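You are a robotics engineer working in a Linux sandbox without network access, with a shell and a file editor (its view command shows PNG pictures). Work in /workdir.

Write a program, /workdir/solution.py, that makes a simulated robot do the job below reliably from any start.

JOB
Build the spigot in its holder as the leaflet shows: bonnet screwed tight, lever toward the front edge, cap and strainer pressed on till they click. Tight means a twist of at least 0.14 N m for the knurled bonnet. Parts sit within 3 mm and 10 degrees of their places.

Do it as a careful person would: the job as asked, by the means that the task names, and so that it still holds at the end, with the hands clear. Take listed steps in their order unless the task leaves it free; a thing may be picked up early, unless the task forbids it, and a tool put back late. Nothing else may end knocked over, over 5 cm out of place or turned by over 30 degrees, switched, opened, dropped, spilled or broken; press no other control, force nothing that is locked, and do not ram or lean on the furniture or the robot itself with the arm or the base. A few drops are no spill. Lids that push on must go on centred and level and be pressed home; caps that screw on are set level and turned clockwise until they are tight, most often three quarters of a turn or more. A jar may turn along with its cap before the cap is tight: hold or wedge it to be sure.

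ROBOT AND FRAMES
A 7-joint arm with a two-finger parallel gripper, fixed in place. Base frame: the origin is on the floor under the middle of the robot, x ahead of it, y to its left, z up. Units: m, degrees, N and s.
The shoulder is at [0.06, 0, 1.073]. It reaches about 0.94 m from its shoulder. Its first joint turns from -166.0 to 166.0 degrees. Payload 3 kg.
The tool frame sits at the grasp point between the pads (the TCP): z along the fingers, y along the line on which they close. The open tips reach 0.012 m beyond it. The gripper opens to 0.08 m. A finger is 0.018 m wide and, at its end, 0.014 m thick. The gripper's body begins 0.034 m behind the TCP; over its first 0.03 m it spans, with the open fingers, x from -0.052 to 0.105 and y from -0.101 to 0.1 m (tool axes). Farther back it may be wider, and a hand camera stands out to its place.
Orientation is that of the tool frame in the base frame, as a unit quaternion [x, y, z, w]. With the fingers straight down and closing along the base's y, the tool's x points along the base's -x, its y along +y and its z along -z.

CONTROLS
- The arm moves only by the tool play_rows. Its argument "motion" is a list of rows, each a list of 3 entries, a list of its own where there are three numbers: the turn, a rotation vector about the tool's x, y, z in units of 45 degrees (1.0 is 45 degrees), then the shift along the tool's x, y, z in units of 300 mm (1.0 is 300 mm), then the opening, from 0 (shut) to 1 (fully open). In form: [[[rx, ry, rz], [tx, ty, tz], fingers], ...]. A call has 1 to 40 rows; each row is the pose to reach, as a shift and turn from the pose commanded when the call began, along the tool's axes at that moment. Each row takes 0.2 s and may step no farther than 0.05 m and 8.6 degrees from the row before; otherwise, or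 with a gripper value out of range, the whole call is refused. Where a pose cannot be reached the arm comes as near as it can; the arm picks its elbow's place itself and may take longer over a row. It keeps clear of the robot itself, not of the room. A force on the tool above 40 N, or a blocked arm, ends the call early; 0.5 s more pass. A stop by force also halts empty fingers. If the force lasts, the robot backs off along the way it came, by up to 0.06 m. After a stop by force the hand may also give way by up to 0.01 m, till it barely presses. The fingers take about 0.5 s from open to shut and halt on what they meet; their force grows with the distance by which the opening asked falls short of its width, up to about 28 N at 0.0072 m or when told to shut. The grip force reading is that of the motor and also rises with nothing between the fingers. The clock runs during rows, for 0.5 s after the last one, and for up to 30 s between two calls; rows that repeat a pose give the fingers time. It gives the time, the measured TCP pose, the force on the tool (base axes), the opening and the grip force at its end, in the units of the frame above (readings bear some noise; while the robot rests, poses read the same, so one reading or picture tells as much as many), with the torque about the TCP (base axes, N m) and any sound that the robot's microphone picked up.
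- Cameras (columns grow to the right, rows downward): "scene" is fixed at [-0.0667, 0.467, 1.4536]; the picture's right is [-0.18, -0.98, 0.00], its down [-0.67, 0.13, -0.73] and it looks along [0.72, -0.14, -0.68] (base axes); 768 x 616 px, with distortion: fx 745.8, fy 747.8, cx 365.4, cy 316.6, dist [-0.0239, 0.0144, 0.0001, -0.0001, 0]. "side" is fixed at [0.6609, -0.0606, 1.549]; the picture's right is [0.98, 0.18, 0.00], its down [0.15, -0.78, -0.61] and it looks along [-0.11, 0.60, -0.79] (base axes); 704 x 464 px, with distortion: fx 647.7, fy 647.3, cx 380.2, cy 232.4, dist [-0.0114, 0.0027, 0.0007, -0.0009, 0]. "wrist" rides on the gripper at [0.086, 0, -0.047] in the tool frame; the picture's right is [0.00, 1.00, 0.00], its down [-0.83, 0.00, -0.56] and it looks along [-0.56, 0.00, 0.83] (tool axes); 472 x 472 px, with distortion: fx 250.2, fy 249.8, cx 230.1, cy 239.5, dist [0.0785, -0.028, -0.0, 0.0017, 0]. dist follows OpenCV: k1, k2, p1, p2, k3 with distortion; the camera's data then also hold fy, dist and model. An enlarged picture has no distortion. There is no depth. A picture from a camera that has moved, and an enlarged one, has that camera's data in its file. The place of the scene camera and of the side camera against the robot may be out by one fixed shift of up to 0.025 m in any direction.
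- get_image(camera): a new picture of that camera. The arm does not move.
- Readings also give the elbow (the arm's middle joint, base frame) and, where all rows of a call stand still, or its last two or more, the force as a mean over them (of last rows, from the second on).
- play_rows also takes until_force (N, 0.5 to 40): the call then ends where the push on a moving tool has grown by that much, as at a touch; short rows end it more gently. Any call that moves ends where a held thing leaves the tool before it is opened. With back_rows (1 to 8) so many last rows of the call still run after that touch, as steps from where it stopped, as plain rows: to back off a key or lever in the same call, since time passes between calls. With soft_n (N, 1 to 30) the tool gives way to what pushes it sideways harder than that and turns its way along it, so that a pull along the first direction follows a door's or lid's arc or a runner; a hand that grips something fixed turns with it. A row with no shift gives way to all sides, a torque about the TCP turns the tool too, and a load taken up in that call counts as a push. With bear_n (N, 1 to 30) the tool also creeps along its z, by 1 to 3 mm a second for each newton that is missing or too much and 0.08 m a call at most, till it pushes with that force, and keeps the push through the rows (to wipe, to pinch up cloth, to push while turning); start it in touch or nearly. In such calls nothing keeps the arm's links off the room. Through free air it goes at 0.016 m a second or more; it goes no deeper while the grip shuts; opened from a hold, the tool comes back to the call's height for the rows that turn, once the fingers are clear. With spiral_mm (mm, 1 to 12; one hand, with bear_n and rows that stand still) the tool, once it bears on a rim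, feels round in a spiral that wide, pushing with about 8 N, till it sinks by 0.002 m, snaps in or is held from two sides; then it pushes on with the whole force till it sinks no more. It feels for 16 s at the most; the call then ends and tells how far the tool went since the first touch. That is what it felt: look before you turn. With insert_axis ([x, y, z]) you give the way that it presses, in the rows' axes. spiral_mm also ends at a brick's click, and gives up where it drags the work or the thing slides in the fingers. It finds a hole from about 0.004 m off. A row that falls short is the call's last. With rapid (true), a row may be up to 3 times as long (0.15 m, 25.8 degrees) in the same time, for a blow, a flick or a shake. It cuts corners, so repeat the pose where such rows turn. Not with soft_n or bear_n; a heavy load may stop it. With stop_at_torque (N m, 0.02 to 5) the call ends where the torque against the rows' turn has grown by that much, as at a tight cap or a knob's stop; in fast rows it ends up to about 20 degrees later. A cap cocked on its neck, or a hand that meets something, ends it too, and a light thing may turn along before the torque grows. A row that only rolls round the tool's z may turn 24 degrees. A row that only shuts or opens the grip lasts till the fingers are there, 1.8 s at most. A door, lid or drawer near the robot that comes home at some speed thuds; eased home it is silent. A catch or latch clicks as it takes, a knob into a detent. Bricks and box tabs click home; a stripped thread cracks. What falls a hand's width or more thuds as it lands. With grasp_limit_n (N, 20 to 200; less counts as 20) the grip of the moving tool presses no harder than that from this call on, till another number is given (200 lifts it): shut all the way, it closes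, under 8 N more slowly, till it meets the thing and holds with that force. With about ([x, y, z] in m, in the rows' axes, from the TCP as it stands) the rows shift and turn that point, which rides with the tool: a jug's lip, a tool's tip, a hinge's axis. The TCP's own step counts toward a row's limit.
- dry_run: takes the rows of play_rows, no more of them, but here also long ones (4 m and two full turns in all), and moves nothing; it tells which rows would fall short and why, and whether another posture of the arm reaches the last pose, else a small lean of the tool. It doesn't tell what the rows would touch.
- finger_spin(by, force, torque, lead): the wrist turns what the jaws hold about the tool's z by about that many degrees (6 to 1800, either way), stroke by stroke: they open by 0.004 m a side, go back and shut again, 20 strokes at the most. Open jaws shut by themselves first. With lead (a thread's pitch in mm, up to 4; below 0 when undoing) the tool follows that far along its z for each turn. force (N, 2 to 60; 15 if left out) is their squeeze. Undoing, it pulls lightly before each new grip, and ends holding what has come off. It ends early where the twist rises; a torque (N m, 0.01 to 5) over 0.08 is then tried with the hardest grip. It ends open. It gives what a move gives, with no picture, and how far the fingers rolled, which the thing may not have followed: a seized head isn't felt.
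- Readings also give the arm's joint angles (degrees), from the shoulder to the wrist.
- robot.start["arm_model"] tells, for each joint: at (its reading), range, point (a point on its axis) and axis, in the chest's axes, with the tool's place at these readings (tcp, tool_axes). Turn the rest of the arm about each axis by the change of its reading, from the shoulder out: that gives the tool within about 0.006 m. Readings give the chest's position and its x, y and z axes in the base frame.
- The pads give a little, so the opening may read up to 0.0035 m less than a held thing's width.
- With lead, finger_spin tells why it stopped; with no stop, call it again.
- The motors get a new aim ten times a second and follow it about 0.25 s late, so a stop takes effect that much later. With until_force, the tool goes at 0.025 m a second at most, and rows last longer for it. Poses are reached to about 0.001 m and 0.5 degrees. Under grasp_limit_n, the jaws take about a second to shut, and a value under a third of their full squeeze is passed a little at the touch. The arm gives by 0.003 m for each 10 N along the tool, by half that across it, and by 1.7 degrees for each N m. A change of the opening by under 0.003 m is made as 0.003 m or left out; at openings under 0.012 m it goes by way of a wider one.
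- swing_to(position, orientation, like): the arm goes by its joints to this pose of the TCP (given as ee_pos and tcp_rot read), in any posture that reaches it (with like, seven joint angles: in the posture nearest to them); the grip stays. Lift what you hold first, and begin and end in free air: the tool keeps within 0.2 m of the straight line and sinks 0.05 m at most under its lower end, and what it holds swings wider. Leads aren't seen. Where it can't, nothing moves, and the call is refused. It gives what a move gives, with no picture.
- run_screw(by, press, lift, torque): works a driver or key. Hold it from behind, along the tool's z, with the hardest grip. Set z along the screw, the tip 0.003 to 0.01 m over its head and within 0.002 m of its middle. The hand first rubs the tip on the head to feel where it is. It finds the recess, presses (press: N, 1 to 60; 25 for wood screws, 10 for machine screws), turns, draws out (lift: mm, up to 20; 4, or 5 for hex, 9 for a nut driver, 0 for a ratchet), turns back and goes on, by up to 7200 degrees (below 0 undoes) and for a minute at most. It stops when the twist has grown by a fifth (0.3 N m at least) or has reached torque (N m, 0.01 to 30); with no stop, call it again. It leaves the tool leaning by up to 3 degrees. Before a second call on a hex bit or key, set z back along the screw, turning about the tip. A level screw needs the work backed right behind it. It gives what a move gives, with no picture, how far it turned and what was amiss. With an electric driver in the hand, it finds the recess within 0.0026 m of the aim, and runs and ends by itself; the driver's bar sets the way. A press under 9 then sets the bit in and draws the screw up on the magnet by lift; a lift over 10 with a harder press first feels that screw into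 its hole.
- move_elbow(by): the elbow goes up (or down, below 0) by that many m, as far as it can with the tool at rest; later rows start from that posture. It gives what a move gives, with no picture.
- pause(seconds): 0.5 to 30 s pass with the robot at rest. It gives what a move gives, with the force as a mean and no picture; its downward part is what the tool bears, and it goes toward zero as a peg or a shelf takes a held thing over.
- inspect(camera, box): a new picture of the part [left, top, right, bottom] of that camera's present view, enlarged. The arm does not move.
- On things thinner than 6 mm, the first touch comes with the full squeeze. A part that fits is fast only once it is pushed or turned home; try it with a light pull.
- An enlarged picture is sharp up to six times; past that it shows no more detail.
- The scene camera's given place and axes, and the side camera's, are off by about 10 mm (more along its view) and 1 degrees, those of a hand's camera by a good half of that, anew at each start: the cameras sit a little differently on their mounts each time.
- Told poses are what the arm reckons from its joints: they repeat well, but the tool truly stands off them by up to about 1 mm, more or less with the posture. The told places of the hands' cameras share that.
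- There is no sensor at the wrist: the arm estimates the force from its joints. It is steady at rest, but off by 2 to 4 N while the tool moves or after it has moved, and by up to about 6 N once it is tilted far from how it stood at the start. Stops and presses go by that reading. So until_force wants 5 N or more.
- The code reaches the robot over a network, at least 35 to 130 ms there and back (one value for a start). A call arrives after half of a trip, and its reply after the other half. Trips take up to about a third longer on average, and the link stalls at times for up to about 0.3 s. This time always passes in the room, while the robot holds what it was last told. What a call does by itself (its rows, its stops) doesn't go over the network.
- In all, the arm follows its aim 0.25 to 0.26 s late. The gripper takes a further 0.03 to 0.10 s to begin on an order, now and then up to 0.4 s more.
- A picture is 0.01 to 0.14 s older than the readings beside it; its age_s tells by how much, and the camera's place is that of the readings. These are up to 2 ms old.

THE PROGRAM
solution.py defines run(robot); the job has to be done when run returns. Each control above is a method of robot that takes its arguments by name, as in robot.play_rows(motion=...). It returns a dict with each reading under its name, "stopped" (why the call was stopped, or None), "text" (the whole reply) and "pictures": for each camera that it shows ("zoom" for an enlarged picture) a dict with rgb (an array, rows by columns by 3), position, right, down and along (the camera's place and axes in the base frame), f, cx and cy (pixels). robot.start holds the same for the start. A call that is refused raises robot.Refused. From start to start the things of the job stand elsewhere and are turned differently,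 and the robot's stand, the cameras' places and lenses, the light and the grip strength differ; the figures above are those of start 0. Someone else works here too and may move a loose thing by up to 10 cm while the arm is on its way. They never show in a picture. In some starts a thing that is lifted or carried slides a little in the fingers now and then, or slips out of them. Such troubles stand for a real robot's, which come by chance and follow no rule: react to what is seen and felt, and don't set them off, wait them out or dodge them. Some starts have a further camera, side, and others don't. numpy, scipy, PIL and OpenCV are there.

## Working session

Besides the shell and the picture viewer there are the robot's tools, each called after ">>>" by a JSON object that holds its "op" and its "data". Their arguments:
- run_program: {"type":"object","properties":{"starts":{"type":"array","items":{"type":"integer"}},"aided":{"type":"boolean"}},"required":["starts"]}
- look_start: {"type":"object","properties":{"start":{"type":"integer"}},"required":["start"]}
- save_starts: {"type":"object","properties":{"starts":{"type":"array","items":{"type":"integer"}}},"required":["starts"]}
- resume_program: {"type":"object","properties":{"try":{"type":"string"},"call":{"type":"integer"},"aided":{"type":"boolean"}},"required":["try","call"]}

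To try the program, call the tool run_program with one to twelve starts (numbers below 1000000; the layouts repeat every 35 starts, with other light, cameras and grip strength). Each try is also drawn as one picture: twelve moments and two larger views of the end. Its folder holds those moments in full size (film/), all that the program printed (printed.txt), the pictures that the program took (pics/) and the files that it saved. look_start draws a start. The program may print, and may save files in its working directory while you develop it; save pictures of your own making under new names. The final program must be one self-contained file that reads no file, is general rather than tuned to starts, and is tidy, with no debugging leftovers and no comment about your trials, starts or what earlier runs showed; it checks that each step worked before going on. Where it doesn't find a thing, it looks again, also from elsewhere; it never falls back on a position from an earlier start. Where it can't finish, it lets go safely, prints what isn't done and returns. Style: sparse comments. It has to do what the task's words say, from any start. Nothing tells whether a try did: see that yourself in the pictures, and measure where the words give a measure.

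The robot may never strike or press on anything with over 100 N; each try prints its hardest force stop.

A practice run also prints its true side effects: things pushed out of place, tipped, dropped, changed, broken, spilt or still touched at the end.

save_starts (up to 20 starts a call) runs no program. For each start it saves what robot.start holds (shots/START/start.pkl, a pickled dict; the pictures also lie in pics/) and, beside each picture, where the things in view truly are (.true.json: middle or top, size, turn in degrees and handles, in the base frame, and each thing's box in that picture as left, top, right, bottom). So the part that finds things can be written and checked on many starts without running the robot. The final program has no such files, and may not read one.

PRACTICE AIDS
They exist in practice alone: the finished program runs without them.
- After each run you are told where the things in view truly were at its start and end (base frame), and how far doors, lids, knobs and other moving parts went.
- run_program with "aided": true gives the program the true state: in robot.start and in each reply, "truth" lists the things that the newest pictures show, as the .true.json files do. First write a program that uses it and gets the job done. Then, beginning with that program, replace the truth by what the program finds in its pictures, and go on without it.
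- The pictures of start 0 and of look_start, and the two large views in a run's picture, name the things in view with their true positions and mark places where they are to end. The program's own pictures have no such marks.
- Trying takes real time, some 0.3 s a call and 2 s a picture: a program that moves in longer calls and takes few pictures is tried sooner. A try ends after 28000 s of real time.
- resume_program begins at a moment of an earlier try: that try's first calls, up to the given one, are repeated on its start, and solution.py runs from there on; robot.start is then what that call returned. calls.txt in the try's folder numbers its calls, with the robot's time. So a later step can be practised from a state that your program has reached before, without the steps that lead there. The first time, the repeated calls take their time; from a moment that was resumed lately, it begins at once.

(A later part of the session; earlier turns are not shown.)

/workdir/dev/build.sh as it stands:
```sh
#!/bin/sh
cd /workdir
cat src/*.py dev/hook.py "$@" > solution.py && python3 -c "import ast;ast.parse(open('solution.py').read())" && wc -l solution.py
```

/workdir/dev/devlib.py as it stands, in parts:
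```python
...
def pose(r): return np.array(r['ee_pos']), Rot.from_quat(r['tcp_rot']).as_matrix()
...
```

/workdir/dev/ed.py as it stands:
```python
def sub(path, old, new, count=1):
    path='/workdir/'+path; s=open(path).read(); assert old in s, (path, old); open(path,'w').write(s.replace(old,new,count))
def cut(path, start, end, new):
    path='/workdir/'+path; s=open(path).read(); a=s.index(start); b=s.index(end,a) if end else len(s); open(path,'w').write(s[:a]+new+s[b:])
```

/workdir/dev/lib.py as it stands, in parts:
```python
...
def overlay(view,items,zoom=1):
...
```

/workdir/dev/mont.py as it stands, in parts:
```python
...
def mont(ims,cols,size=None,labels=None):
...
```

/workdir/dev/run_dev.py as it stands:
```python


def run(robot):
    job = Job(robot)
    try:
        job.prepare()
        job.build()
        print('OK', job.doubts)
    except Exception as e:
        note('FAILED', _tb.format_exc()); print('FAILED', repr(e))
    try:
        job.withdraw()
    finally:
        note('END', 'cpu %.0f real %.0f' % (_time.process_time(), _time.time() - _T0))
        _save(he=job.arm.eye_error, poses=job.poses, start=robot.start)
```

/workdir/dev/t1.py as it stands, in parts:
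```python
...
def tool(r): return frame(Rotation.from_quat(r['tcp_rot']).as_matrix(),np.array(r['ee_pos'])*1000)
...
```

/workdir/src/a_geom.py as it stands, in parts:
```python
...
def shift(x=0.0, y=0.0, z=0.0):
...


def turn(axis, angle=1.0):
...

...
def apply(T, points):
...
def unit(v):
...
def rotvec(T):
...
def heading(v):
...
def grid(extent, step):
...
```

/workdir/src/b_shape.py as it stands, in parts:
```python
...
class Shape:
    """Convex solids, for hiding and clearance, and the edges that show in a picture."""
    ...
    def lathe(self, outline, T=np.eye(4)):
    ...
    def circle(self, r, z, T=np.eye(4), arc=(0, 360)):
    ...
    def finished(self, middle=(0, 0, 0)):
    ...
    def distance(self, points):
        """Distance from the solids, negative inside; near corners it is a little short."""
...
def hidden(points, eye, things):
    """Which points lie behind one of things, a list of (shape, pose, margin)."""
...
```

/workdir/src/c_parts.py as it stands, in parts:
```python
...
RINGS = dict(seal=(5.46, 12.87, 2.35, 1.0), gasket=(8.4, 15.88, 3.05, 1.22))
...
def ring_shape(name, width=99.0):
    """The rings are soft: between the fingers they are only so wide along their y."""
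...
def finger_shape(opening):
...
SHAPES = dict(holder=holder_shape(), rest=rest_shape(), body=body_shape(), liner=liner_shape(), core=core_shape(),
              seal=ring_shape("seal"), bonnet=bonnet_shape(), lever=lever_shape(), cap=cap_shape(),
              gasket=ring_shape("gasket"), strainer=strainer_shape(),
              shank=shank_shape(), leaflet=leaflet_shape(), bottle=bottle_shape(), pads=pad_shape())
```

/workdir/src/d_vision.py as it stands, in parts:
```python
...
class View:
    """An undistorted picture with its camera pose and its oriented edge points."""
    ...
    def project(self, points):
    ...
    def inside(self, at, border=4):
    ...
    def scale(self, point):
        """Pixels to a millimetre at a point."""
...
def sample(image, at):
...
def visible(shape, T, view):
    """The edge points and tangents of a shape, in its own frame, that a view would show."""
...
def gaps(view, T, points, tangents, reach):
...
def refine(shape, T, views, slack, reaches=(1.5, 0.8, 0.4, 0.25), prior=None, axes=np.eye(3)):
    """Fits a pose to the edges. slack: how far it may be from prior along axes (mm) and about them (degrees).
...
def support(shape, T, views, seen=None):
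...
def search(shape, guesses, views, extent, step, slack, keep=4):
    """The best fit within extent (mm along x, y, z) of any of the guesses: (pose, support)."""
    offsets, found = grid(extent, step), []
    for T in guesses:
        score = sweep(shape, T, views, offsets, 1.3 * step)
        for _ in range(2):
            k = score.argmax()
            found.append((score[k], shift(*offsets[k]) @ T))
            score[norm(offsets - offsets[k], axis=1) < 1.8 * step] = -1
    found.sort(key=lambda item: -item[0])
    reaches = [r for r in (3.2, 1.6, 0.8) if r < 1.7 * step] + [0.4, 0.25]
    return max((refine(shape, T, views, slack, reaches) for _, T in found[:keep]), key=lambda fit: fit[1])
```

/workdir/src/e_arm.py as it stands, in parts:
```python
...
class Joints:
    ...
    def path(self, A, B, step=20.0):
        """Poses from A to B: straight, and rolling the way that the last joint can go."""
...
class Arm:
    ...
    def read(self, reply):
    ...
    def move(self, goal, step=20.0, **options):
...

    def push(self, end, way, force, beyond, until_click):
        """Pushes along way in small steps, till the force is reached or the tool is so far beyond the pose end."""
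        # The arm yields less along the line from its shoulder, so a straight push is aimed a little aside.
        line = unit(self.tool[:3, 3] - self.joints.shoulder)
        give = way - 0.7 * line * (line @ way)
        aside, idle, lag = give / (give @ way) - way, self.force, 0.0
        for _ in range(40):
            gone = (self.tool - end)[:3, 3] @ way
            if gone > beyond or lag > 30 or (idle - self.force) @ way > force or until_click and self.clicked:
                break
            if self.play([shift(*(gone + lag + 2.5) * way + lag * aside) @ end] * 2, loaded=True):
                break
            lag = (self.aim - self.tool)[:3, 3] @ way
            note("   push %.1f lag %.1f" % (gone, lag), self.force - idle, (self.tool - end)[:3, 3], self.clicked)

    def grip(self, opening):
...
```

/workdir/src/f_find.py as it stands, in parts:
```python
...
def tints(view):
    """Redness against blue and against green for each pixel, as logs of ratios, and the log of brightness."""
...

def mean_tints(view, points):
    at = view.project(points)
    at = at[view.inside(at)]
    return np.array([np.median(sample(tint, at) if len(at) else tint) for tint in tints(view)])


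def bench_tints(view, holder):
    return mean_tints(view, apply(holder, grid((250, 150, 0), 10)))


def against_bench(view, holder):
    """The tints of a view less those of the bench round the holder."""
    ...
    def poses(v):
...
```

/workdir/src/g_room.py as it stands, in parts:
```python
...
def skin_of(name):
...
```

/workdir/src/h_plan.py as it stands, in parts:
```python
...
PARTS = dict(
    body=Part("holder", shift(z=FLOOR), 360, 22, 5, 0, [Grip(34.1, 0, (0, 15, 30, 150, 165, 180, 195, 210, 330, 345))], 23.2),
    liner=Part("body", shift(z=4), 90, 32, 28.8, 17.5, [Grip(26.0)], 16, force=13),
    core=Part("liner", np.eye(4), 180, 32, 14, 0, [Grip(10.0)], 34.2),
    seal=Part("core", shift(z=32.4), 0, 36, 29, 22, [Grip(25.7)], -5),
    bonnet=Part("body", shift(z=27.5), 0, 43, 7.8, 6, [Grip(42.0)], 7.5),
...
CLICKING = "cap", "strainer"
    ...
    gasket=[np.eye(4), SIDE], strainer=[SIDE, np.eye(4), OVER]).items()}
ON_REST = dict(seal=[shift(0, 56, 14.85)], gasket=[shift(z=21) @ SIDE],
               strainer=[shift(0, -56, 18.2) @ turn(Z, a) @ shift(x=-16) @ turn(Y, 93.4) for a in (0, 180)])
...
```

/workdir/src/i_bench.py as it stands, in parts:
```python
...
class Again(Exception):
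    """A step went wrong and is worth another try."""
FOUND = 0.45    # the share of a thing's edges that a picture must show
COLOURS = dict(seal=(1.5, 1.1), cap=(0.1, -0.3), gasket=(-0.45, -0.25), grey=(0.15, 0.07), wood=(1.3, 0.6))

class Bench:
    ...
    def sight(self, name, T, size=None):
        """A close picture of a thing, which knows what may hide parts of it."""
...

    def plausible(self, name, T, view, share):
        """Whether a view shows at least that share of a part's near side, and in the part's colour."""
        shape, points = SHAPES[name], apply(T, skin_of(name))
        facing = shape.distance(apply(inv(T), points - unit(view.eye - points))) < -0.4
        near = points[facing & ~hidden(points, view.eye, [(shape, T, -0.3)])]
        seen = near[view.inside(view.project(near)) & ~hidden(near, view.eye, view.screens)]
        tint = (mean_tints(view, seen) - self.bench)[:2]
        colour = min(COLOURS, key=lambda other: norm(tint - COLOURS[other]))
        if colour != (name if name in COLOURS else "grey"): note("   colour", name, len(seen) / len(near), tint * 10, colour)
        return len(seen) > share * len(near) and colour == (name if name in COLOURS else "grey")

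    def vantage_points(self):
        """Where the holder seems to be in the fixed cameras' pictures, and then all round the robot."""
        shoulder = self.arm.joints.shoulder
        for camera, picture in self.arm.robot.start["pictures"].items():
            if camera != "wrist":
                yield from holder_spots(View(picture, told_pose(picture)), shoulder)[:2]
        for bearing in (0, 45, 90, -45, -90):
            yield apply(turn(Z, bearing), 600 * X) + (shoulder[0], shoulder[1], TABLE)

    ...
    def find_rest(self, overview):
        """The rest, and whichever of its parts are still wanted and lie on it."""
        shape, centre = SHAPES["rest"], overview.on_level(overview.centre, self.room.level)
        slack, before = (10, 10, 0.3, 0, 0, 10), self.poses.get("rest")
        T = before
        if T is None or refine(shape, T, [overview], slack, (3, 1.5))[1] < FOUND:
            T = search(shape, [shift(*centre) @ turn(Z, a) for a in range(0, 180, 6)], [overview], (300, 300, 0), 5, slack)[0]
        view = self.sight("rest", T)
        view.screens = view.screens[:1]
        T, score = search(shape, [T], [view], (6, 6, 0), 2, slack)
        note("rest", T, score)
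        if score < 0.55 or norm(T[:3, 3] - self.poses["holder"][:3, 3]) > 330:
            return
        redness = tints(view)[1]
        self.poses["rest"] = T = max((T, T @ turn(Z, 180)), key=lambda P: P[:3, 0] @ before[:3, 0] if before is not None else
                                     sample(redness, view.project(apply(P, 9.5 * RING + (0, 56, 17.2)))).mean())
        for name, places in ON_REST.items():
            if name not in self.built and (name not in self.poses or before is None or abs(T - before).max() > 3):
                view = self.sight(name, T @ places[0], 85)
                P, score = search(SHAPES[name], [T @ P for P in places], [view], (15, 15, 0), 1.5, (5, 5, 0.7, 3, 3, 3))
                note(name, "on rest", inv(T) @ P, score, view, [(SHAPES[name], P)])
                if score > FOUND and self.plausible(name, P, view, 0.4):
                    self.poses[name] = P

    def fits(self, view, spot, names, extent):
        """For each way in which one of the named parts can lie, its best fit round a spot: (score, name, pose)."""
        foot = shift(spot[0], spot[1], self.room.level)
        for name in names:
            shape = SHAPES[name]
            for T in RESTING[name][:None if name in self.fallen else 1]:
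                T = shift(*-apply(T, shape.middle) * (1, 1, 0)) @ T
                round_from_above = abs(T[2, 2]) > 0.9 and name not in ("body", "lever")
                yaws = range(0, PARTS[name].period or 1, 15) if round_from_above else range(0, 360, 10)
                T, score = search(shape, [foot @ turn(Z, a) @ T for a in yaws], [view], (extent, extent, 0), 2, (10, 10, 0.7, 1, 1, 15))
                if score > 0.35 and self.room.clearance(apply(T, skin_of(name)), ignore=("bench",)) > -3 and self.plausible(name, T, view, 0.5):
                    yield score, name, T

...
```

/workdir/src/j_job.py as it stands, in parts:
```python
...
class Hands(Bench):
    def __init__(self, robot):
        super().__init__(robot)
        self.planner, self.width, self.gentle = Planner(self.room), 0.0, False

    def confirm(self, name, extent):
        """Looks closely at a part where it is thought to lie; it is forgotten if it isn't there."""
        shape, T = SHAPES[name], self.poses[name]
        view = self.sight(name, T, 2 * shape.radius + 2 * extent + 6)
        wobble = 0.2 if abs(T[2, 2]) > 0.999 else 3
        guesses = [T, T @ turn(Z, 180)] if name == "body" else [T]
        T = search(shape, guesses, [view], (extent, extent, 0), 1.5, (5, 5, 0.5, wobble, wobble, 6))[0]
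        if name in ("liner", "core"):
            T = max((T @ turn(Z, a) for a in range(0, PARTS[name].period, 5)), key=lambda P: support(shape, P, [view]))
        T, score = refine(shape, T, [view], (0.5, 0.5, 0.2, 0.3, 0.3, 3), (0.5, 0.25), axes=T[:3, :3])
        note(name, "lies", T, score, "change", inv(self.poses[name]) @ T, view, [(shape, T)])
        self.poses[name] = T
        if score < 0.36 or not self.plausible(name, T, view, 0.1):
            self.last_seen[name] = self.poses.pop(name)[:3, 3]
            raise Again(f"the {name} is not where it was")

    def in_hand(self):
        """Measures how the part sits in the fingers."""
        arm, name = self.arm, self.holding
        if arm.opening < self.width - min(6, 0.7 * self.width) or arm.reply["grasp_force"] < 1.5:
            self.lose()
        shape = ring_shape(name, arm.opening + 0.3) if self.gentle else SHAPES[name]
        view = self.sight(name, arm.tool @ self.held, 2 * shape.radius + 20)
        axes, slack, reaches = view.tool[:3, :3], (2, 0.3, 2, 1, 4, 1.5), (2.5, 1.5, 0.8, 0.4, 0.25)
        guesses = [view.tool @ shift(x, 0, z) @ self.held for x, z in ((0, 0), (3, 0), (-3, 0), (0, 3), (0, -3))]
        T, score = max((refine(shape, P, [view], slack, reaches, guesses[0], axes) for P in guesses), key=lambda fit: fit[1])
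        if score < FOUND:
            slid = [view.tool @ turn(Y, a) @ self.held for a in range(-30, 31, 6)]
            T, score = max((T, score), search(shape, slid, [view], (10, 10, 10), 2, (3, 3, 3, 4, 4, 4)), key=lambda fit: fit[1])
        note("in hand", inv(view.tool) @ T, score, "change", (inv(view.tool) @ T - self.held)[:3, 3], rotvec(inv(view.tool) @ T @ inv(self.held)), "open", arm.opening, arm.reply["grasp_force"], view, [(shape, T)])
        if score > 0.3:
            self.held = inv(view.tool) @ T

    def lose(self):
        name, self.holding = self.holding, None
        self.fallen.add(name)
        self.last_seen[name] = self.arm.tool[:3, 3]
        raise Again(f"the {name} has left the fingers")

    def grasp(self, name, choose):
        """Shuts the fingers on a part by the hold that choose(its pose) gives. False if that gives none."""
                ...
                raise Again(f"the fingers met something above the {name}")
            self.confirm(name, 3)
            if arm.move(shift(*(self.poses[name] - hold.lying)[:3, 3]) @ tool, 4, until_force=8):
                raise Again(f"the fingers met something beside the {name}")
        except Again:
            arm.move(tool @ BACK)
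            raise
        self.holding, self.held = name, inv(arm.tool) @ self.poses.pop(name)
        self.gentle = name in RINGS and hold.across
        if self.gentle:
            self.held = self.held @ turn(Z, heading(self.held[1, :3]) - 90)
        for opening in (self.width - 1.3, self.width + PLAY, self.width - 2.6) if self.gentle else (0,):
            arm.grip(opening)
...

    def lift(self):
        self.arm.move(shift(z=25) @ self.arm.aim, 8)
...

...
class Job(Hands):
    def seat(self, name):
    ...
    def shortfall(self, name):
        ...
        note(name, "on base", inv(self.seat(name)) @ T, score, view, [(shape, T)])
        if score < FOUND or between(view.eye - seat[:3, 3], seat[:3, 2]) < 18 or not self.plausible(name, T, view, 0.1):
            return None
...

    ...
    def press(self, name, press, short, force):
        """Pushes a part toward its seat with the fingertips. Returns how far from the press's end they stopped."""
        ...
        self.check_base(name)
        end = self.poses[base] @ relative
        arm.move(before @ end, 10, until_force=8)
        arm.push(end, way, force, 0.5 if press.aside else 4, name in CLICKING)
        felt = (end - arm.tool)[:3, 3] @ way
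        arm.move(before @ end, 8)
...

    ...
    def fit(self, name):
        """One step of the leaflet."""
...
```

View /workdir/v/m1.png

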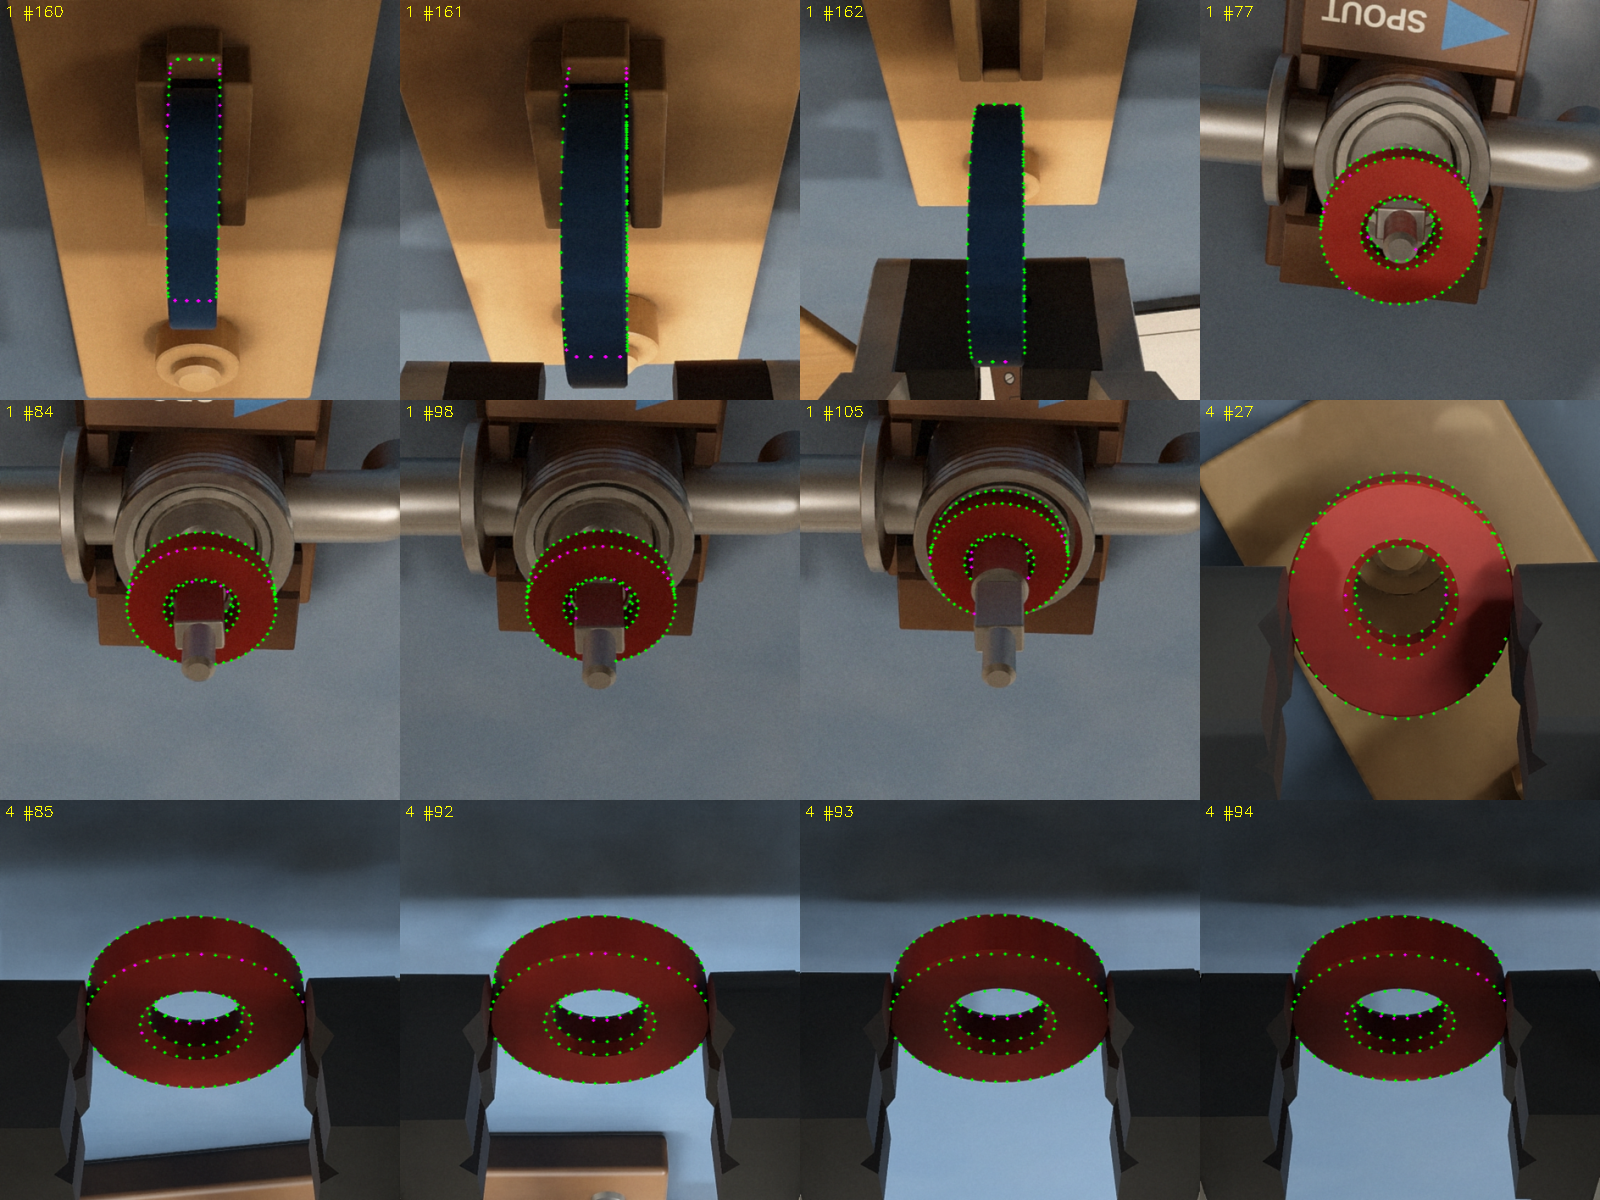

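```bash
cd /workdir && cat > dev/t26.py <<'E'
# how do the rings deform in the grip? fit scales with the depth pinned to the pre-grasp pose
exec(open('dev/lib.py').read())
import re
def note(*a): pass
def ring2(name,sx,sy):
    inner, outer, half, lead = RINGS[name]
    s, T = Shape(0.8), np.diag([sx, sy, 1, 1])
    s.lathe([(inner, lead - half), (inner + lead, -half), (outer, -half), (outer, half), (inner + lead, half), (inner, half - lead)], T)
    s.barrels += [(T, outer, -half, half)]
    for k in (-1, 1):
        for r, z in (outer, half), (inner + lead, half), (inner, half - lead): s.circle(r, k * z, T)
    return s.finished((0, 0, 0))
for run in sorted(glob.glob('runs/03[4-9]*')+glob.glob('runs/04*')):
    if not os.path.exists(run+'/log.pkl'): continue
    D=pickle.load(open(run+'/log.pkl','rb'))['views']; last=None
    for i,d in enumerate(D):
        h=d.get('held') or (None,None)
        if h[0] in RINGS and last!=h[0] and d['opening']>12:
            n=h[0]; v=View(dict(rgb=cv2.imdecode(d['png'],1),f=d['f'],cx=d['centre'][0],cy=d['centre'][1]),d['pose']); v.tool=d['tool']
            v.screens=[(finger_shape(d['opening']),v.tool,0.3)]
            held=h[1]@turn(Z,heading(h[1][1,:3])-90); T0=v.tool@held
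            def sc(p):
                s=ring2(n,*p); T,_=refine(s,T0,[v],(2,2,0.01,1,3,1),(1.5,0.6,0.25),axes=v.pose[:3,:3]); pts,tg=visible(s,T,v)
                g=gaps(v,T,pts,tg,4)[1]/v.scale(T[:3,3]); return np.nansum(np.exp(-(g/0.12)**2))/len(g)
            best=max(((sc((sx,sy)),sx,sy) for sy in np.arange(0.74,1.03,0.02) for sx in (1,1.015,1.03)))
            best=max(((sc((best[1]+a,best[2]+b)),best[1]+a,best[2]+b) for a in (-.01,-.005,0,.005,.01) for b in (-.01,-.005,0,.005,.01)))
            print(run[5:],i,n,'open %.1f'%d['opening'],'score %.2f sx %.3f sy %.3f width %.1f'%(*best,best[2]*2*RINGS[n][1]),flush=True)
        last=h[0]
E
OMP_NUM_THREADS=1 timeout 550 python3 dev/t26.py
```

```text
034_start0 81 seal open 24.8 score 0.56 sx 1.010 sy 0.995 width 25.6
034_start1 81 seal open 24.4 score 0.71 sx 1.005 sy 0.980 width 25.2
034_start2 67 seal open 24.7 score 0.60 sx 1.035 sy 0.980 width 25.2
034_start2 147 gasket open 29.6 score 0.78 sx 1.000 sy 0.935 width 29.7
034_start4 26 seal open 23.8 score 0.82 sx 1.000 sy 1.005 width 25.9
035_start0 69 seal open 24.8 score 0.53 sx 1.015 sy 1.000 width 25.7
035_start0 141 gasket open 31.2 score 0.73 sx 0.990 sy 0.970 width 30.8
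035_start1 83 seal open 23.8 score 0.72 sx 1.000 sy 1.010 width 26.0
035_start1 161 gasket open 31.3 score 0.74 sx 1.000 sy 0.980 width 31.1
035_start2 73 seal open 24.5 score 0.56 sx 1.010 sy 0.995 width 25.6
035_start2 151 gasket open 31.3 score 0.73 sx 0.995 sy 0.980 width 31.1
035_start4 26 seal open 23.8 score 0.80 sx 0.995 sy 1.000 width 25.7
039_start0 75 seal open 24.8 score 0.55 sx 0.990 sy 1.000 width 25.7
039_start0 149 gasket open 31.2 score 0.73 sx 0.995 sy 0.975 width 31.0
039_start1 69 seal open 23.8 score 0.69 sx 0.995 sy 1.005 width 25.9
039_start2 68 seal open 24.5 score 0.57 sx 1.025 sy 0.985 width 25.4
039_start2 156 gasket open 31.3 score 0.74 sx 0.995 sy 0.980 width 31.1
039_start4 29 seal open 23.8 score 0.34 sx 1.015 sy 1.005 width 25.9
039_start4 74 seal open 20.5 score 0.59 sx 1.020 sy 0.835 width 21.5
040_start0 72 seal open 24.8 score 0.55 sx 1.010 sy 1.000 width 25.7
040_start1 67 seal open 25.2 score 0.09 sx 1.020 sy 0.840 width 21.6
040_start1 82 seal open 24.9 score 0.20 sx 1.035 sy 0.955 width 24.6
040_start2 71 seal open 24.7 score 0.57 sx 1.005 sy 0.990 width 25.5
040_start4 27 seal open 24.8 score 0.82 sx 1.000 sy 1.005 width 25.9
040_start4 72 seal open 24.1 score 0.58 sx 1.015 sy 0.955 width 24.6
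041_start0 66 seal open 25.2 score 0.56 sx 1.020 sy 1.000 width 25.7
041_start0 140 gasket open 30.0 score 0.74 sx 0.995 sy 0.940 width 29.9
041_start1 67 seal open 24.4 score 0.71 sx 0.990 sy 1.005 width 25.9
041_start3 68 seal open 25.0 score 0.65 sx 0.990 sy 1.000 width 25.7
041_start3 143 gasket open 29.3 score 0.75 sx 1.000 sy 0.925 width 29.4
041_start4 27 seal open 24.4 score 0.38 sx 0.990 sy 1.015 width 26.1
041_start4 34 seal open 23.8 score 0.62 sx 1.040 sy 0.955 width 24.6
041_start4 40 seal open 23.8 score 0.57 sx 1.040 sy 0.985 width 25.4
041_start4 85 seal open 24.4 score 0.59 sx 1.015 sy 0.965 width 24.8
041_start4 92 seal open 24.4 score 0.58 sx 1.020 sy 0.965 width 24.8
041_start4 97 seal open 24.4 score 0.59 sx 1.020 sy 0.960 width 24.7
041_start4 107 seal open 24.1 score 0.59 sx 1.010 sy 0.970 width 25.0
041_start4 111 seal open 20.8 score 0.61 sx 1.035 sy 0.855 width 22.0
041_start4 115 seal open 20.8 score 0.59 sx 1.020 sy 0.860 width 22.1
041_start4 119 seal open 20.8 score 0.57 sx 1.015 sy 0.860 width 22.1
```

```bash
cd /workdir && cat > /tmp/e.py <<'E'
exec(open('dev/ed.py').read())
cut('src/j_job.py','    def confirm(self, name, extent):','    def lose(self):','''    def confirm(self, name, extent):
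        """Looks closely at a part where it is thought to lie; it is forgotten if it isn't there."""
        shape, T = SHAPES[name], self.poses[name]
        view = self.sight(name, T, 2 * shape.radius + 2 * extent + 6)
        wobble = 0.2 if abs(T[2, 2]) > 0.999 else 3
        guesses, slack = [T, T @ turn(Z, 180)] if name == "body" else [T], (5, 5, 0.5, wobble, wobble, 6)
        stayed, moved = refine(shape, T, [view], slack), search(shape, guesses, [view], (extent, extent, 0), 1.5, slack, keep=6)
        note("   stayed", stayed[1], (inv(T) @ stayed[0])[:3, 3], "moved", moved[1], (inv(T) @ moved[0])[:3, 3])
        T = stayed[0] if stayed[1] > moved[1] - 0.04 else moved[0]
        if name in ("liner", "core"):
            T = max((T @ turn(Z, a) for a in range(0, PARTS[name].period, 5)), key=lambda P: support(shape, P, [view]))
        T, score = refine(shape, T, [view], (0.5, 0.5, 0.2, 0.3, 0.3, 3), (0.5, 0.25), axes=T[:3, :3])
        note(name, "lies", T, score, "change", inv(self.poses[name]) @ T, view, [(shape, T)])
        self.poses[name] = T
        if score < 0.36 or not self.plausible(name, T, view, 0.1):
            self.last_seen[name] = self.poses.pop(name)[:3, 3]
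            raise Again(f"the {name} is not where it was")

    def in_hand(self):
        """Measures how the part sits in the fingers."""
        arm, name = self.arm, self.holding
        if arm.opening < 0.5 * self.width or arm.reply["grasp_force"] < 1:
            self.lose()
        view = self.sight(name, arm.tool @ self.held, 2 * SHAPES[name].radius + 20)
        prior, axes = view.tool @ self.held, view.tool[:3, :3]
        if self.squashed:
            # The picture can't tell both a ring's width and its distance.
            starts, play = [(ring_shape(name, arm.opening + more), prior) for more in (0, 0.5, 1, 1.5, 2)], 0.02
        else:
            starts, play = [(SHAPES[name], shift(*axes @ step) @ prior) for step in (0 * X, 3 * X, -3 * X, 3 * Z, -3 * Z)], 2
        fits = [(*refine(shape, T, [view], (play, 0.3, 2, 1, 4, 1.5), (2.5, 1.5, 0.8, 0.4, 0.25), prior, axes), shape) for shape, T in starts]
        T, score, shape = max(fits, key=lambda fit: fit[1])
        if score < FOUND:
            slid = [view.tool @ turn(Y, a) @ self.held for a in range(-30, 31, 6)]
            T, score = max((T, score), search(shape, slid, [view], (10, 10, 10), 2, (3, 3, 3, 4, 4, 4)), key=lambda fit: fit[1])
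        note("in hand", inv(view.tool) @ T, score, "change", (inv(view.tool) @ T - self.held)[:3, 3], rotvec(inv(view.tool) @ T @ inv(self.held)), "open", arm.opening, arm.reply["grasp_force"], view, [(shape, T)])
        if score > 0.3:
            self.held = inv(view.tool) @ T

''')
cut('src/j_job.py','        self.gentle = name in RINGS and hold.across','    def lift(self):','''        self.squashed = name in RINGS and hold.across
        if self.squashed:
            self.held = self.held @ turn(Z, heading(self.held[1, :3]) - 90)
        arm.grip(self.width - 3 if self.squashed and name == "gasket" else 0)
        return True

''')
sub('src/j_job.py','self.width, self.gentle = Planner','self.width, self.squashed = Planner')
sub('src/d_vision.py','''        for _ in range(2):
            k = score.argmax()''','''        for _ in range(max(2, keep // len(guesses))):
            k = score.argmax()''')
# pressing: drag an off-centre seal to the middle
sub('src/j_job.py','''        end = self.poses[base] @ relative
        arm.move(before @ end, 10, until_force=8)
        arm.push(end, way, force, 0.5 if press.aside else 4, name in CLICKING)
''','''        end, off = self.poses[base] @ relative, (self.poses[name] - self.seat(name))[:3, 3]
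        off = np.clip(off - way * (off @ way), -1.3, 1.3) * (name == "seal")
        arm.move(shift(*off) @ before @ end, 10, until_force=8)
        arm.push(end, way, force, 0.5 if press.aside else 4, name in CLICKING, off)
''')
sub('src/e_arm.py','''    def push(self, end, way, force, beyond, until_click):
        """Pushes along way in small steps, till the force is reached or the tool is so far beyond the pose end."""
''','''    def push(self, end, way, force, beyond, until_click, off):
        """Pushes along way in small steps, till the force is reached or the tool is so far beyond the pose end.

        It begins off its line by the vector off, and takes what it bears on back to that line."""
''')
sub('src/e_arm.py','''            if self.play([shift(*(gone + lag + 2.5) * way + lag * aside) @ end] * 2, loaded=True):
''','''            if self.play([shift(*(gone + lag + 2.5) * way + lag * aside + np.clip(1.5 - lag / 3, -0.3, 1) * off) @ end] * 2, loaded=True):
''')
E
python3 /tmp/e.py && cat > dev/t27.py <<'E'
# replay confirm offline on logged pictures
exec(open('dev/lib.py').read())
import re
OUT=[]
def note(*a):
    if a[0].strip()=='stayed': OUT.append('stayed %.2f %s moved %.2f %s'%(a[1],a[2].round(1),a[4],a[5].round(1)))
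    if len(a)>1 and str(a[1])=='lies': OUT.append('=> %.2f %s'%(a[3],a[5][:3,3].round(1)))
    if a[0].strip()=='colour': OUT.append('colour %.2f %s %s'%(a[2],a[3].round(1),a[4]))
which=sys.argv[1]
for run in sys.argv[2:]:
    D=pickle.load(open(f'runs/{run}/log.pkl','rb'))['views']
    def V(i):
        d=D[i]; v=View(dict(rgb=cv2.imdecode(d['png'],1),f=d['f'],cx=d['centre'][0],cy=d['centre'][1]),d['pose']); v.tool=d['tool']; return v
    job=Job.__new__(Job); job.holding=None; job.built=[]; job.last_seen={}; job.bench=bench_tints(V(0),D[-1]['poses']['holder']); print(run)
    class A: pass
    job.arm=A()
    for line in open(f'runs/{run}/notes.txt'):
        m=re.match(r'c\d+ (\w+) lies \[.*\] (\d\.\d\d) change \[(\S+ \S+ \S+).*#(\d+)',line)
        if not m or not re.match(which,m[1]): continue
        n,i=m[1],int(m[4]); job.poses=dict(D[i]['poses']); job.arm.look=lambda *a:V(i); job.arm.opening=D[i]['opening']
        OUT.clear()
        try: job.confirm(n,8)
        except Again: OUT.append('AGAIN')
        print(i,n,'old',m[2],m[3],'|',*OUT)
E
OMP_NUM_THREADS=1 python3 dev/t27.py gasket 041_start1 040_start2 040_start4
```

```text
041_start1
160 gasket old 0.57 0.20 -3.93 1.05 | stayed 0.60 [-0.1  0.7  0.6] moved 0.74 [-0.  -0.9  0.9] => 0.74 [-0.  -0.9  0.9]
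161 gasket old 0.72 0.05 1.07 -0.24 | stayed 0.72 [-0.   0.9 -0.2] moved 0.72 [ 0.   1.1 -0.2] => 0.72 [ 0.   1.  -0.2]
164 gasket old 0.86 1.92 -5.02 0.08 | stayed 0.66 [ 0.1 -0.3 -0.1] moved 0.86 [ 1.8 -5.1  0.1] => 0.86 [ 1.9 -5.   0.1]
165 gasket old 0.89 0.07 0.41 0.06 | stayed 0.89 [0.1 0.4 0.1] moved 0.89 [0.1 0.4 0.1] => 0.89 [0.1 0.4 0.1]
040_start2
150 gasket old 0.70 -0.13 1.63 0.11 | stayed 0.68 [-0.1 -0.6  0.1] moved 0.68 [-0.1  1.7  0.1] => 0.68 [-0.2 -0.6  0.1]
154 gasket old 0.73 -0.36 -1.96 -0.18 | stayed 0.77 [-0.4  0.4 -0.2] moved 0.77 [-0.4  0.4 -0.2] => 0.79 [-0.6  0.2 -0.2]
158 gasket old 0.90 -0.64 0.18 0.07 | stayed 0.85 [-0.4  0.3  0.1] moved 0.85 [-0.4  0.3  0.1] => 0.86 [-0.6  0.2  0.1]
159 gasket old 0.68 -0.18 -2.16 -0.27 | stayed 0.70 [-0.2  0.1 -0.2] moved 0.70 [-0.2  0.1 -0.2] => 0.70 [-0.3 -0.  -0.2]
163 gasket old 0.85 -0.66 0.12 -0.05 | stayed 0.83 [-0.5  0.2 -0. ] moved 0.83 [-0.5  0.2 -0. ] => 0.83 [-0.7  0.1 -0. ]
167 gasket old 0.91 -0.78 0.02 0.09 | stayed 0.87 [-0.6  0.1  0.1] moved 0.87 [-0.6  0.1  0.1] => 0.88 [-0.8 -0.   0.1]
168 gasket old 0.74 -0.11 0.00 0.13 | stayed 0.71 [-0.1  0.   0.1] moved 0.71 [-0.1  0.   0.1] => 0.71 [-0.1 -0.   0.1]
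172 gasket old 0.89 -0.70 0.20 -0.01 | stayed 0.84 [-0.4  0.4 -0. ] moved 0.84 [-0.4  0.4 -0. ] => 0.86 [-0.6  0.2 -0. ]
173 gasket old 0.74 -0.38 0.97 0.13 | stayed 0.73 [-0.3  0.   0.1] moved 0.71 [-0.2  1.3  0.1] => 0.73 [-0.4 -0.1  0.1]
177 gasket old 0.88 -0.75 0.21 0.05 | stayed 0.83 [-0.5  0.4  0.1] moved 0.83 [-0.5  0.4  0.1] => 0.84 [-0.7  0.2  0.1]
178 gasket old 0.72 0.27 0.45 0.04 | stayed 0.69 [0.2 0.4 0. ] moved 0.69 [0.2 0.4 0. ] => 0.69 [0.3 0.5 0. ]
040_start4
147 gasket old 0.63 -0.01 -6.23 -0.66 | stayed 0.58 [ 0.   0.5 -0. ] moved 0.74 [ 0.5  9.1 -0.3] => 0.75 [ 0.6  9.2 -0.2]
151 gasket old 0.68 -0.14 -0.50 -0.18 | stayed 0.64 [-0.1 -0.5 -0.2] moved 0.67 [0.1 2.7 0.5] => 0.64 [-0.1 -0.5 -0.2]
152 gasket old 0.76 -0.30 -0.11 0.08 | stayed 0.69 [-0.3 -0.1  0.1] moved 0.69 [-0.3 -0.1  0.1] => 0.70 [-0.3 -0.1  0.1]
161 gasket old 0.87 -0.16 -0.07 -0.01 | stayed 0.84 [-0.2 -0.2  0. ] moved 0.84 [-0.2 -0.2  0. ] => 0.84 [-0.2 -0.2  0. ]
162 gasket old 0.84 0.24 0.37 0.19 | stayed 0.83 [0.2 0.4 0.2] moved 0.83 [0.2 0.4 0.2] => 0.83 [0.3 0.4 0.2]
166 gasket old 0.68 3.06 -4.13 0.81 | stayed 0.50 [-0.1  0.1  0.3] moved 0.62 [ 3.1 -4.1  0.8] => 0.66 [ 3.2 -3.9  0.8]
167 gasket old 0.83 -0.44 1.71 -0.18 | stayed 0.83 [-0.5  0.9 -0.3] moved 0.83 [-0.5  0.9 -0.3] => 0.83 [-0.5  0.9 -0.3]
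173 gasket old 0.88 3.22 -6.28 -0.31 | stayed 0.28 [-0.1  0.1  0.2] moved 0.86 [ 3.1 -6.5 -0.3] => 0.89 [ 3.1 -6.7 -0.3]
174 gasket old 0.85 0.13 0.35 0.12 | stayed 0.86 [0.1 0.3 0.1] moved 0.86 [0.1 0.3 0.1] => 0.86 [0.1 0.3 0.1]
```

```bash
cd /workdir && cat > /tmp/e.py <<'E'
exec(open('dev/ed.py').read())
cut('src/i_bench.py','    def plausible(self, name, T, view, share):','    def vantage_points(self):','''    def likeness(self, name, T, view, least=0.1):
        """How much of a part's near side has the part's colour in a view; 0 if less than the share least is in sight."""
        shape, points = SHAPES[name], apply(T, skin_of(name))
        facing = shape.distance(apply(inv(T), points - unit(view.eye - points))) < -0.4
        near = points[facing & ~hidden(points, view.eye, [(shape, T, -0.3)])]
        seen = near[view.inside(view.project(near)) & ~hidden(near, view.eye, view.screens)]
        tint = np.transpose([sample(channel, view.project(seen)) for channel in tints(view)[:2]]) - self.bench[:2]
        colours = np.array(list(COLOURS))[norm(tint[:, None] - list(COLOURS.values()), axis=2).argmin(1)]
        return np.mean(colours == (name if name in COLOURS else "grey")) if len(seen) > least * len(near) else 0

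''')
E
cp src/i_bench.py /tmp/i_bench_old.py; python3 /tmp/e.py; cat > dev/t28.py <<'E'
# likeness of accepted fits in logged runs
exec(open('dev/lib.py').read())
import re,collections
def note(*a): pass
R=collections.defaultdict(list)
for run in sys.argv[1:]:
    D=pickle.load(open(f'{run}/log.pkl','rb'))['views']
    def V(i):
        d=D[i]; v=View(dict(rgb=cv2.imdecode(d['png'],1),f=d['f'],cx=d['centre'][0],cy=d['centre'][1]),d['pose']); v.tool=d['tool']; return v
    job=Job.__new__(Job); job.holding=None; job.bench=bench_tints(V(0),D[-1]['poses']['holder'])
    class A: pass
    job.arm=A()
    for line in open(f'{run}/notes.txt'):
        m=re.match(r'c\d+ (\w+) (lies|on base) \[.*?\] (\d\.\d\d) .*#(\d+)',line)
        if not m or float(m[3])<0.55: continue
        n,i=m[1],int(m[4])
        if i+1>=len(D) or n not in D[i+1]['poses']: continue
        job.poses=dict(D[i]['poses']); job.arm.look=lambda *a:V(i); job.arm.opening=D[i]['opening']; T=D[i+1]['poses'][n]
        R[n].append((round(job.likeness(n,T,job.sight(n,T)),2),run[-10:],i))
for n,r in R.items(): r.sort(); print(n,len(r),'median',r[len(r)//2][0],r[:5])
E
OMP_NUM_THREADS=1 python3 dev/t28.py runs/039* runs/040* runs/041*
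```

```text
body 24 median 0.98 [(np.float64(0.85), '040_start1', 24), (np.float64(0.86), '039_start1', 26), (np.float64(0.9), '039_start1', 34), (np.float64(0.9), '040_start1', 32), (np.float64(0.9), '041_start1', 24)]
liner 48 median 1.0 [(np.float64(1.0), '039_start0', 41), (np.float64(1.0), '039_start0', 51), (np.float64(1.0), '039_start0', 56), (np.float64(1.0), '039_start0', 61), (np.float64(1.0), '039_start1', 35)]
core 23 median 1.0 [(np.float64(0.75), '041_start0', 53), (np.float64(0.77), '040_start0', 59), (np.float64(0.82), '039_start2', 55), (np.float64(0.82), '040_start2', 58), (np.float64(0.83), '039_start0', 62)]
seal 41 median 1.0 [(np.float64(0.9), '039_start2', 85), (np.float64(0.92), '040_start4', 82), (np.float64(0.94), '041_start3', 78), (np.float64(0.95), '040_start2', 88), (np.float64(0.95), '041_start3', 85)]
bonnet 24 median 0.99 [(np.float64(0.97), '041_start0', 99), (np.float64(0.97), '041_start1', 116), (np.float64(0.98), '039_start0', 108), (np.float64(0.98), '039_start1', 126), (np.float64(0.98), '039_start2', 93)]
lever 28 median 1.0 [(np.float64(0.94), '041_start3', 117), (np.float64(0.97), '041_start3', 103), (np.float64(0.98), '040_start4', 124), (np.float64(1.0), '039_start0', 110), (np.float64(1.0), '039_start0', 122)]
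cap 29 median 1.0 [(np.float64(1.0), '039_start0', 129), (np.float64(1.0), '039_start0', 141), (np.float64(1.0), '039_start0', 146), (np.float64(1.0), '039_start1', 141), (np.float64(1.0), '039_start1', 145)]
gasket 27 median 1.0 [(np.float64(0.33), '041_start0', 154), (np.float64(0.8), '041_start1', 160), (np.float64(0.87), '039_start2', 154), (np.float64(0.9), '040_start4', 151), (np.float64(0.94), '041_start3', 140)]
strainer 21 median 1.0 [(np.float64(0.83), '041_start0', 172), (np.float64(0.86), '040_start2', 205), (np.float64(0.99), '041_start0', 169), (np.float64(1.0), '040_start2', 194), (np.float64(1.0), '040_start2', 228)]
```

```bash
cd /workdir && cat > /tmp/e.py <<'E'
exec(open('dev/ed.py').read())
sub('src/j_job.py','''        T = stayed[0] if stayed[1] > moved[1] - 0.04 else moved[0]
''','''        T = max((stayed[0], stayed[1] + 0.04), moved, key=lambda fit: fit[1] * self.likeness(name, fit[0], view))[0]
''')
sub('src/j_job.py','''if score < 0.36 or not self.plausible(name, T, view, 0.1):''','''if score < 0.36 or self.likeness(name, T, view) < ALIKE:''')
sub('src/j_job.py','''< 18 or not self.plausible(name, T, view, 0.1):''','''< 18 or self.likeness(name, T, view) < ALIKE:''')
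sub('src/i_bench.py','''self.plausible(name, P, view, 0.4):''','''self.likeness(name, P, view, 0.4) > ALIKE:''')
sub('src/i_bench.py','''and self.plausible(name, T, view, 0.5):''','''and self.likeness(name, T, view, 0.5) > ALIKE:''')
sub('src/i_bench.py','''COLOURS = dict(''','''ALIKE = 0.6     # and the share of its face that must have its colour
COLOURS = dict(''')
sub('src/f_find.py','''def mean_tints(view, points):
    at = view.project(points)
    at = at[view.inside(at)]
    return np.array([np.median(sample(tint, at) if len(at) else tint) for tint in tints(view)])


def bench_tints(view, holder):
    return mean_tints(view, apply(holder, grid((250, 150, 0), 10)))
''','''def bench_tints(view, holder):
    at = view.project(apply(holder, grid((250, 150, 0), 10)))
    at = at[view.inside(at)]
    return np.array([np.median(sample(tint, at) if len(at) else tint) for tint in tints(view)])
''')
E
python3 /tmp/e.py; grep -n "plausible\|mean_tints\|gentle" src/*.py; OMP_NUM_THREADS=1 python3 dev/t27.py gasket 040_start4 | head -4; dev/build.sh dev/run_dev.py
```

```text
040_start4
147 gasket old 0.63 -0.01 -6.23 -0.66 | stayed 0.58 [ 0.   0.5 -0. ] moved 0.74 [ 0.5  9.1 -0.3] => 0.75 [ 0.6  9.2 -0.2]
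151 gasket old 0.68 -0.14 -0.50 -0.18 | stayed 0.64 [-0.1 -0.5 -0.2] moved 0.67 [0.1 2.7 0.5] => 0.69 [0.  2.5 0.5]
152 gasket old 0.76 -0.30 -0.11 0.08 | stayed 0.69 [-0.3 -0.1  0.1] moved 0.69 [-0.3 -0.1  0.1] => 0.70 [-0.3 -0.1  0.1]
1930 solution.py
```

```bash
cd /workdir && cat > dev/t29.py <<'E'
exec(open('dev/lib.py').read())
def note(*a): pass
D=pickle.load(open('runs/040_start4/log.pkl','rb'))['views']; ims=[]
for i in (147,151):
    d=D[i]; v=View(dict(rgb=cv2.imdecode(d['png'],1),f=d['f'],cx=d['centre'][0],cy=d['centre'][1]),d['pose']); v.tool=d['tool']
    T=d['poses']['gasket']; print([t for t in d['truth'] if 'gasket' in t['name']][0]['centre'],T[:3,3].round(1))
    for dy in (0,2.6,9.1): ims.append(overlay(v,[(SHAPES['gasket'],T@shift(0,dy,0))]))
cv2.imwrite('v/m1.png',mont(ims,3,(472,472),['']*6))
E
OMP_NUM_THREADS=1 python3 dev/t29.py
```

```text
[0.896, 0.013, 0.762] [894.   11.6 760.7]
[0.896, 0.013, 0.762] [898.2  14.7 760.6]
```

View /workdir/v/m1.png

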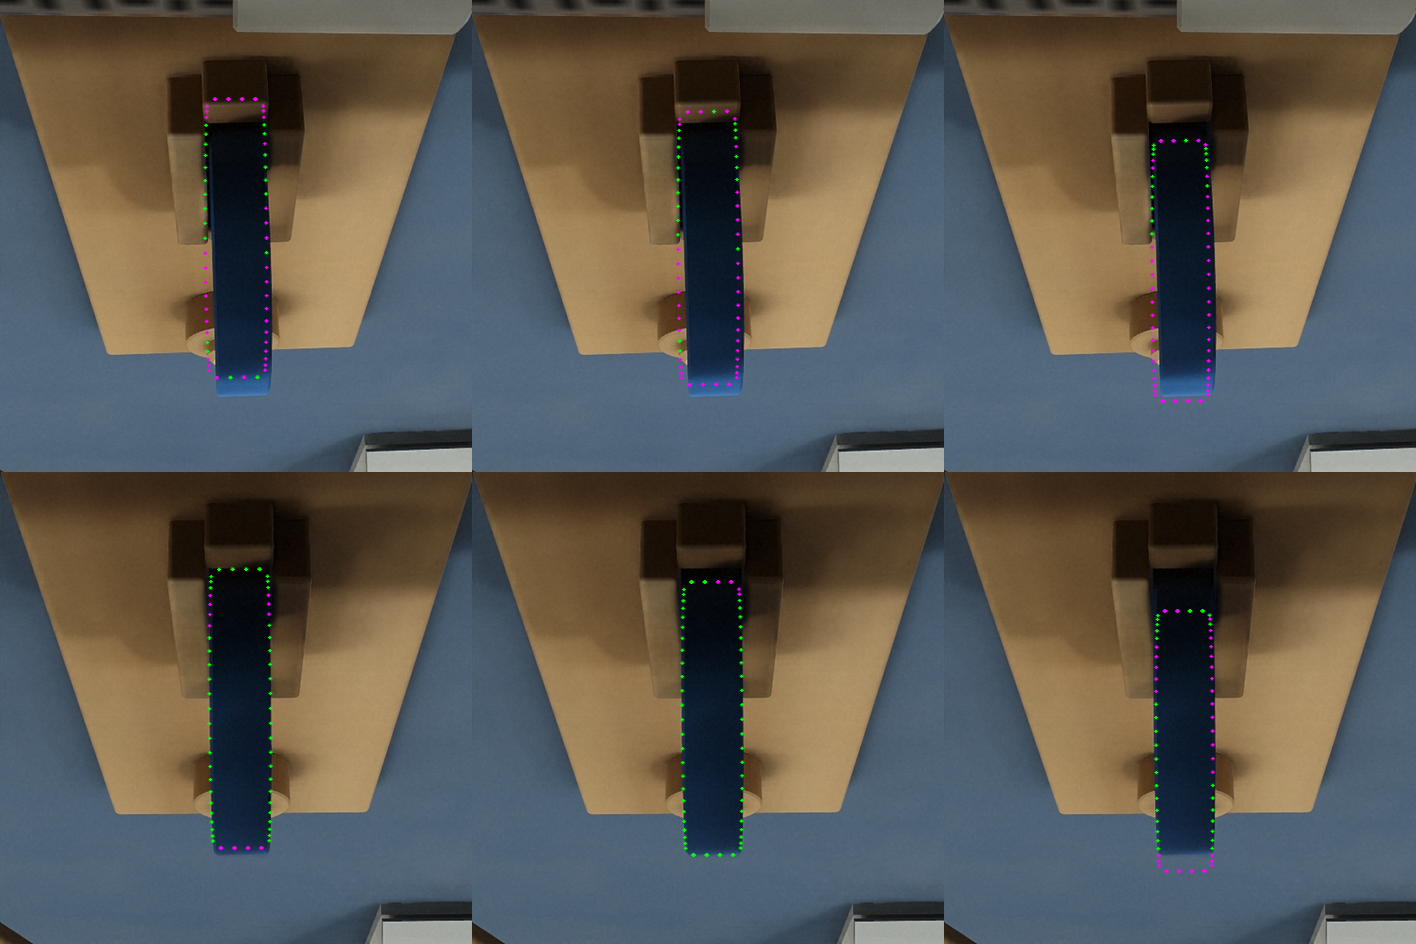

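```bash
cd /workdir && sed -i 's/gasket=\[shift(z=21) @ SIDE\]/gasket=[shift(z=21.85) @ SIDE]/' src/h_plan.py && dev/build.sh dev/run_dev.py
```

```text
1930 solution.py
```

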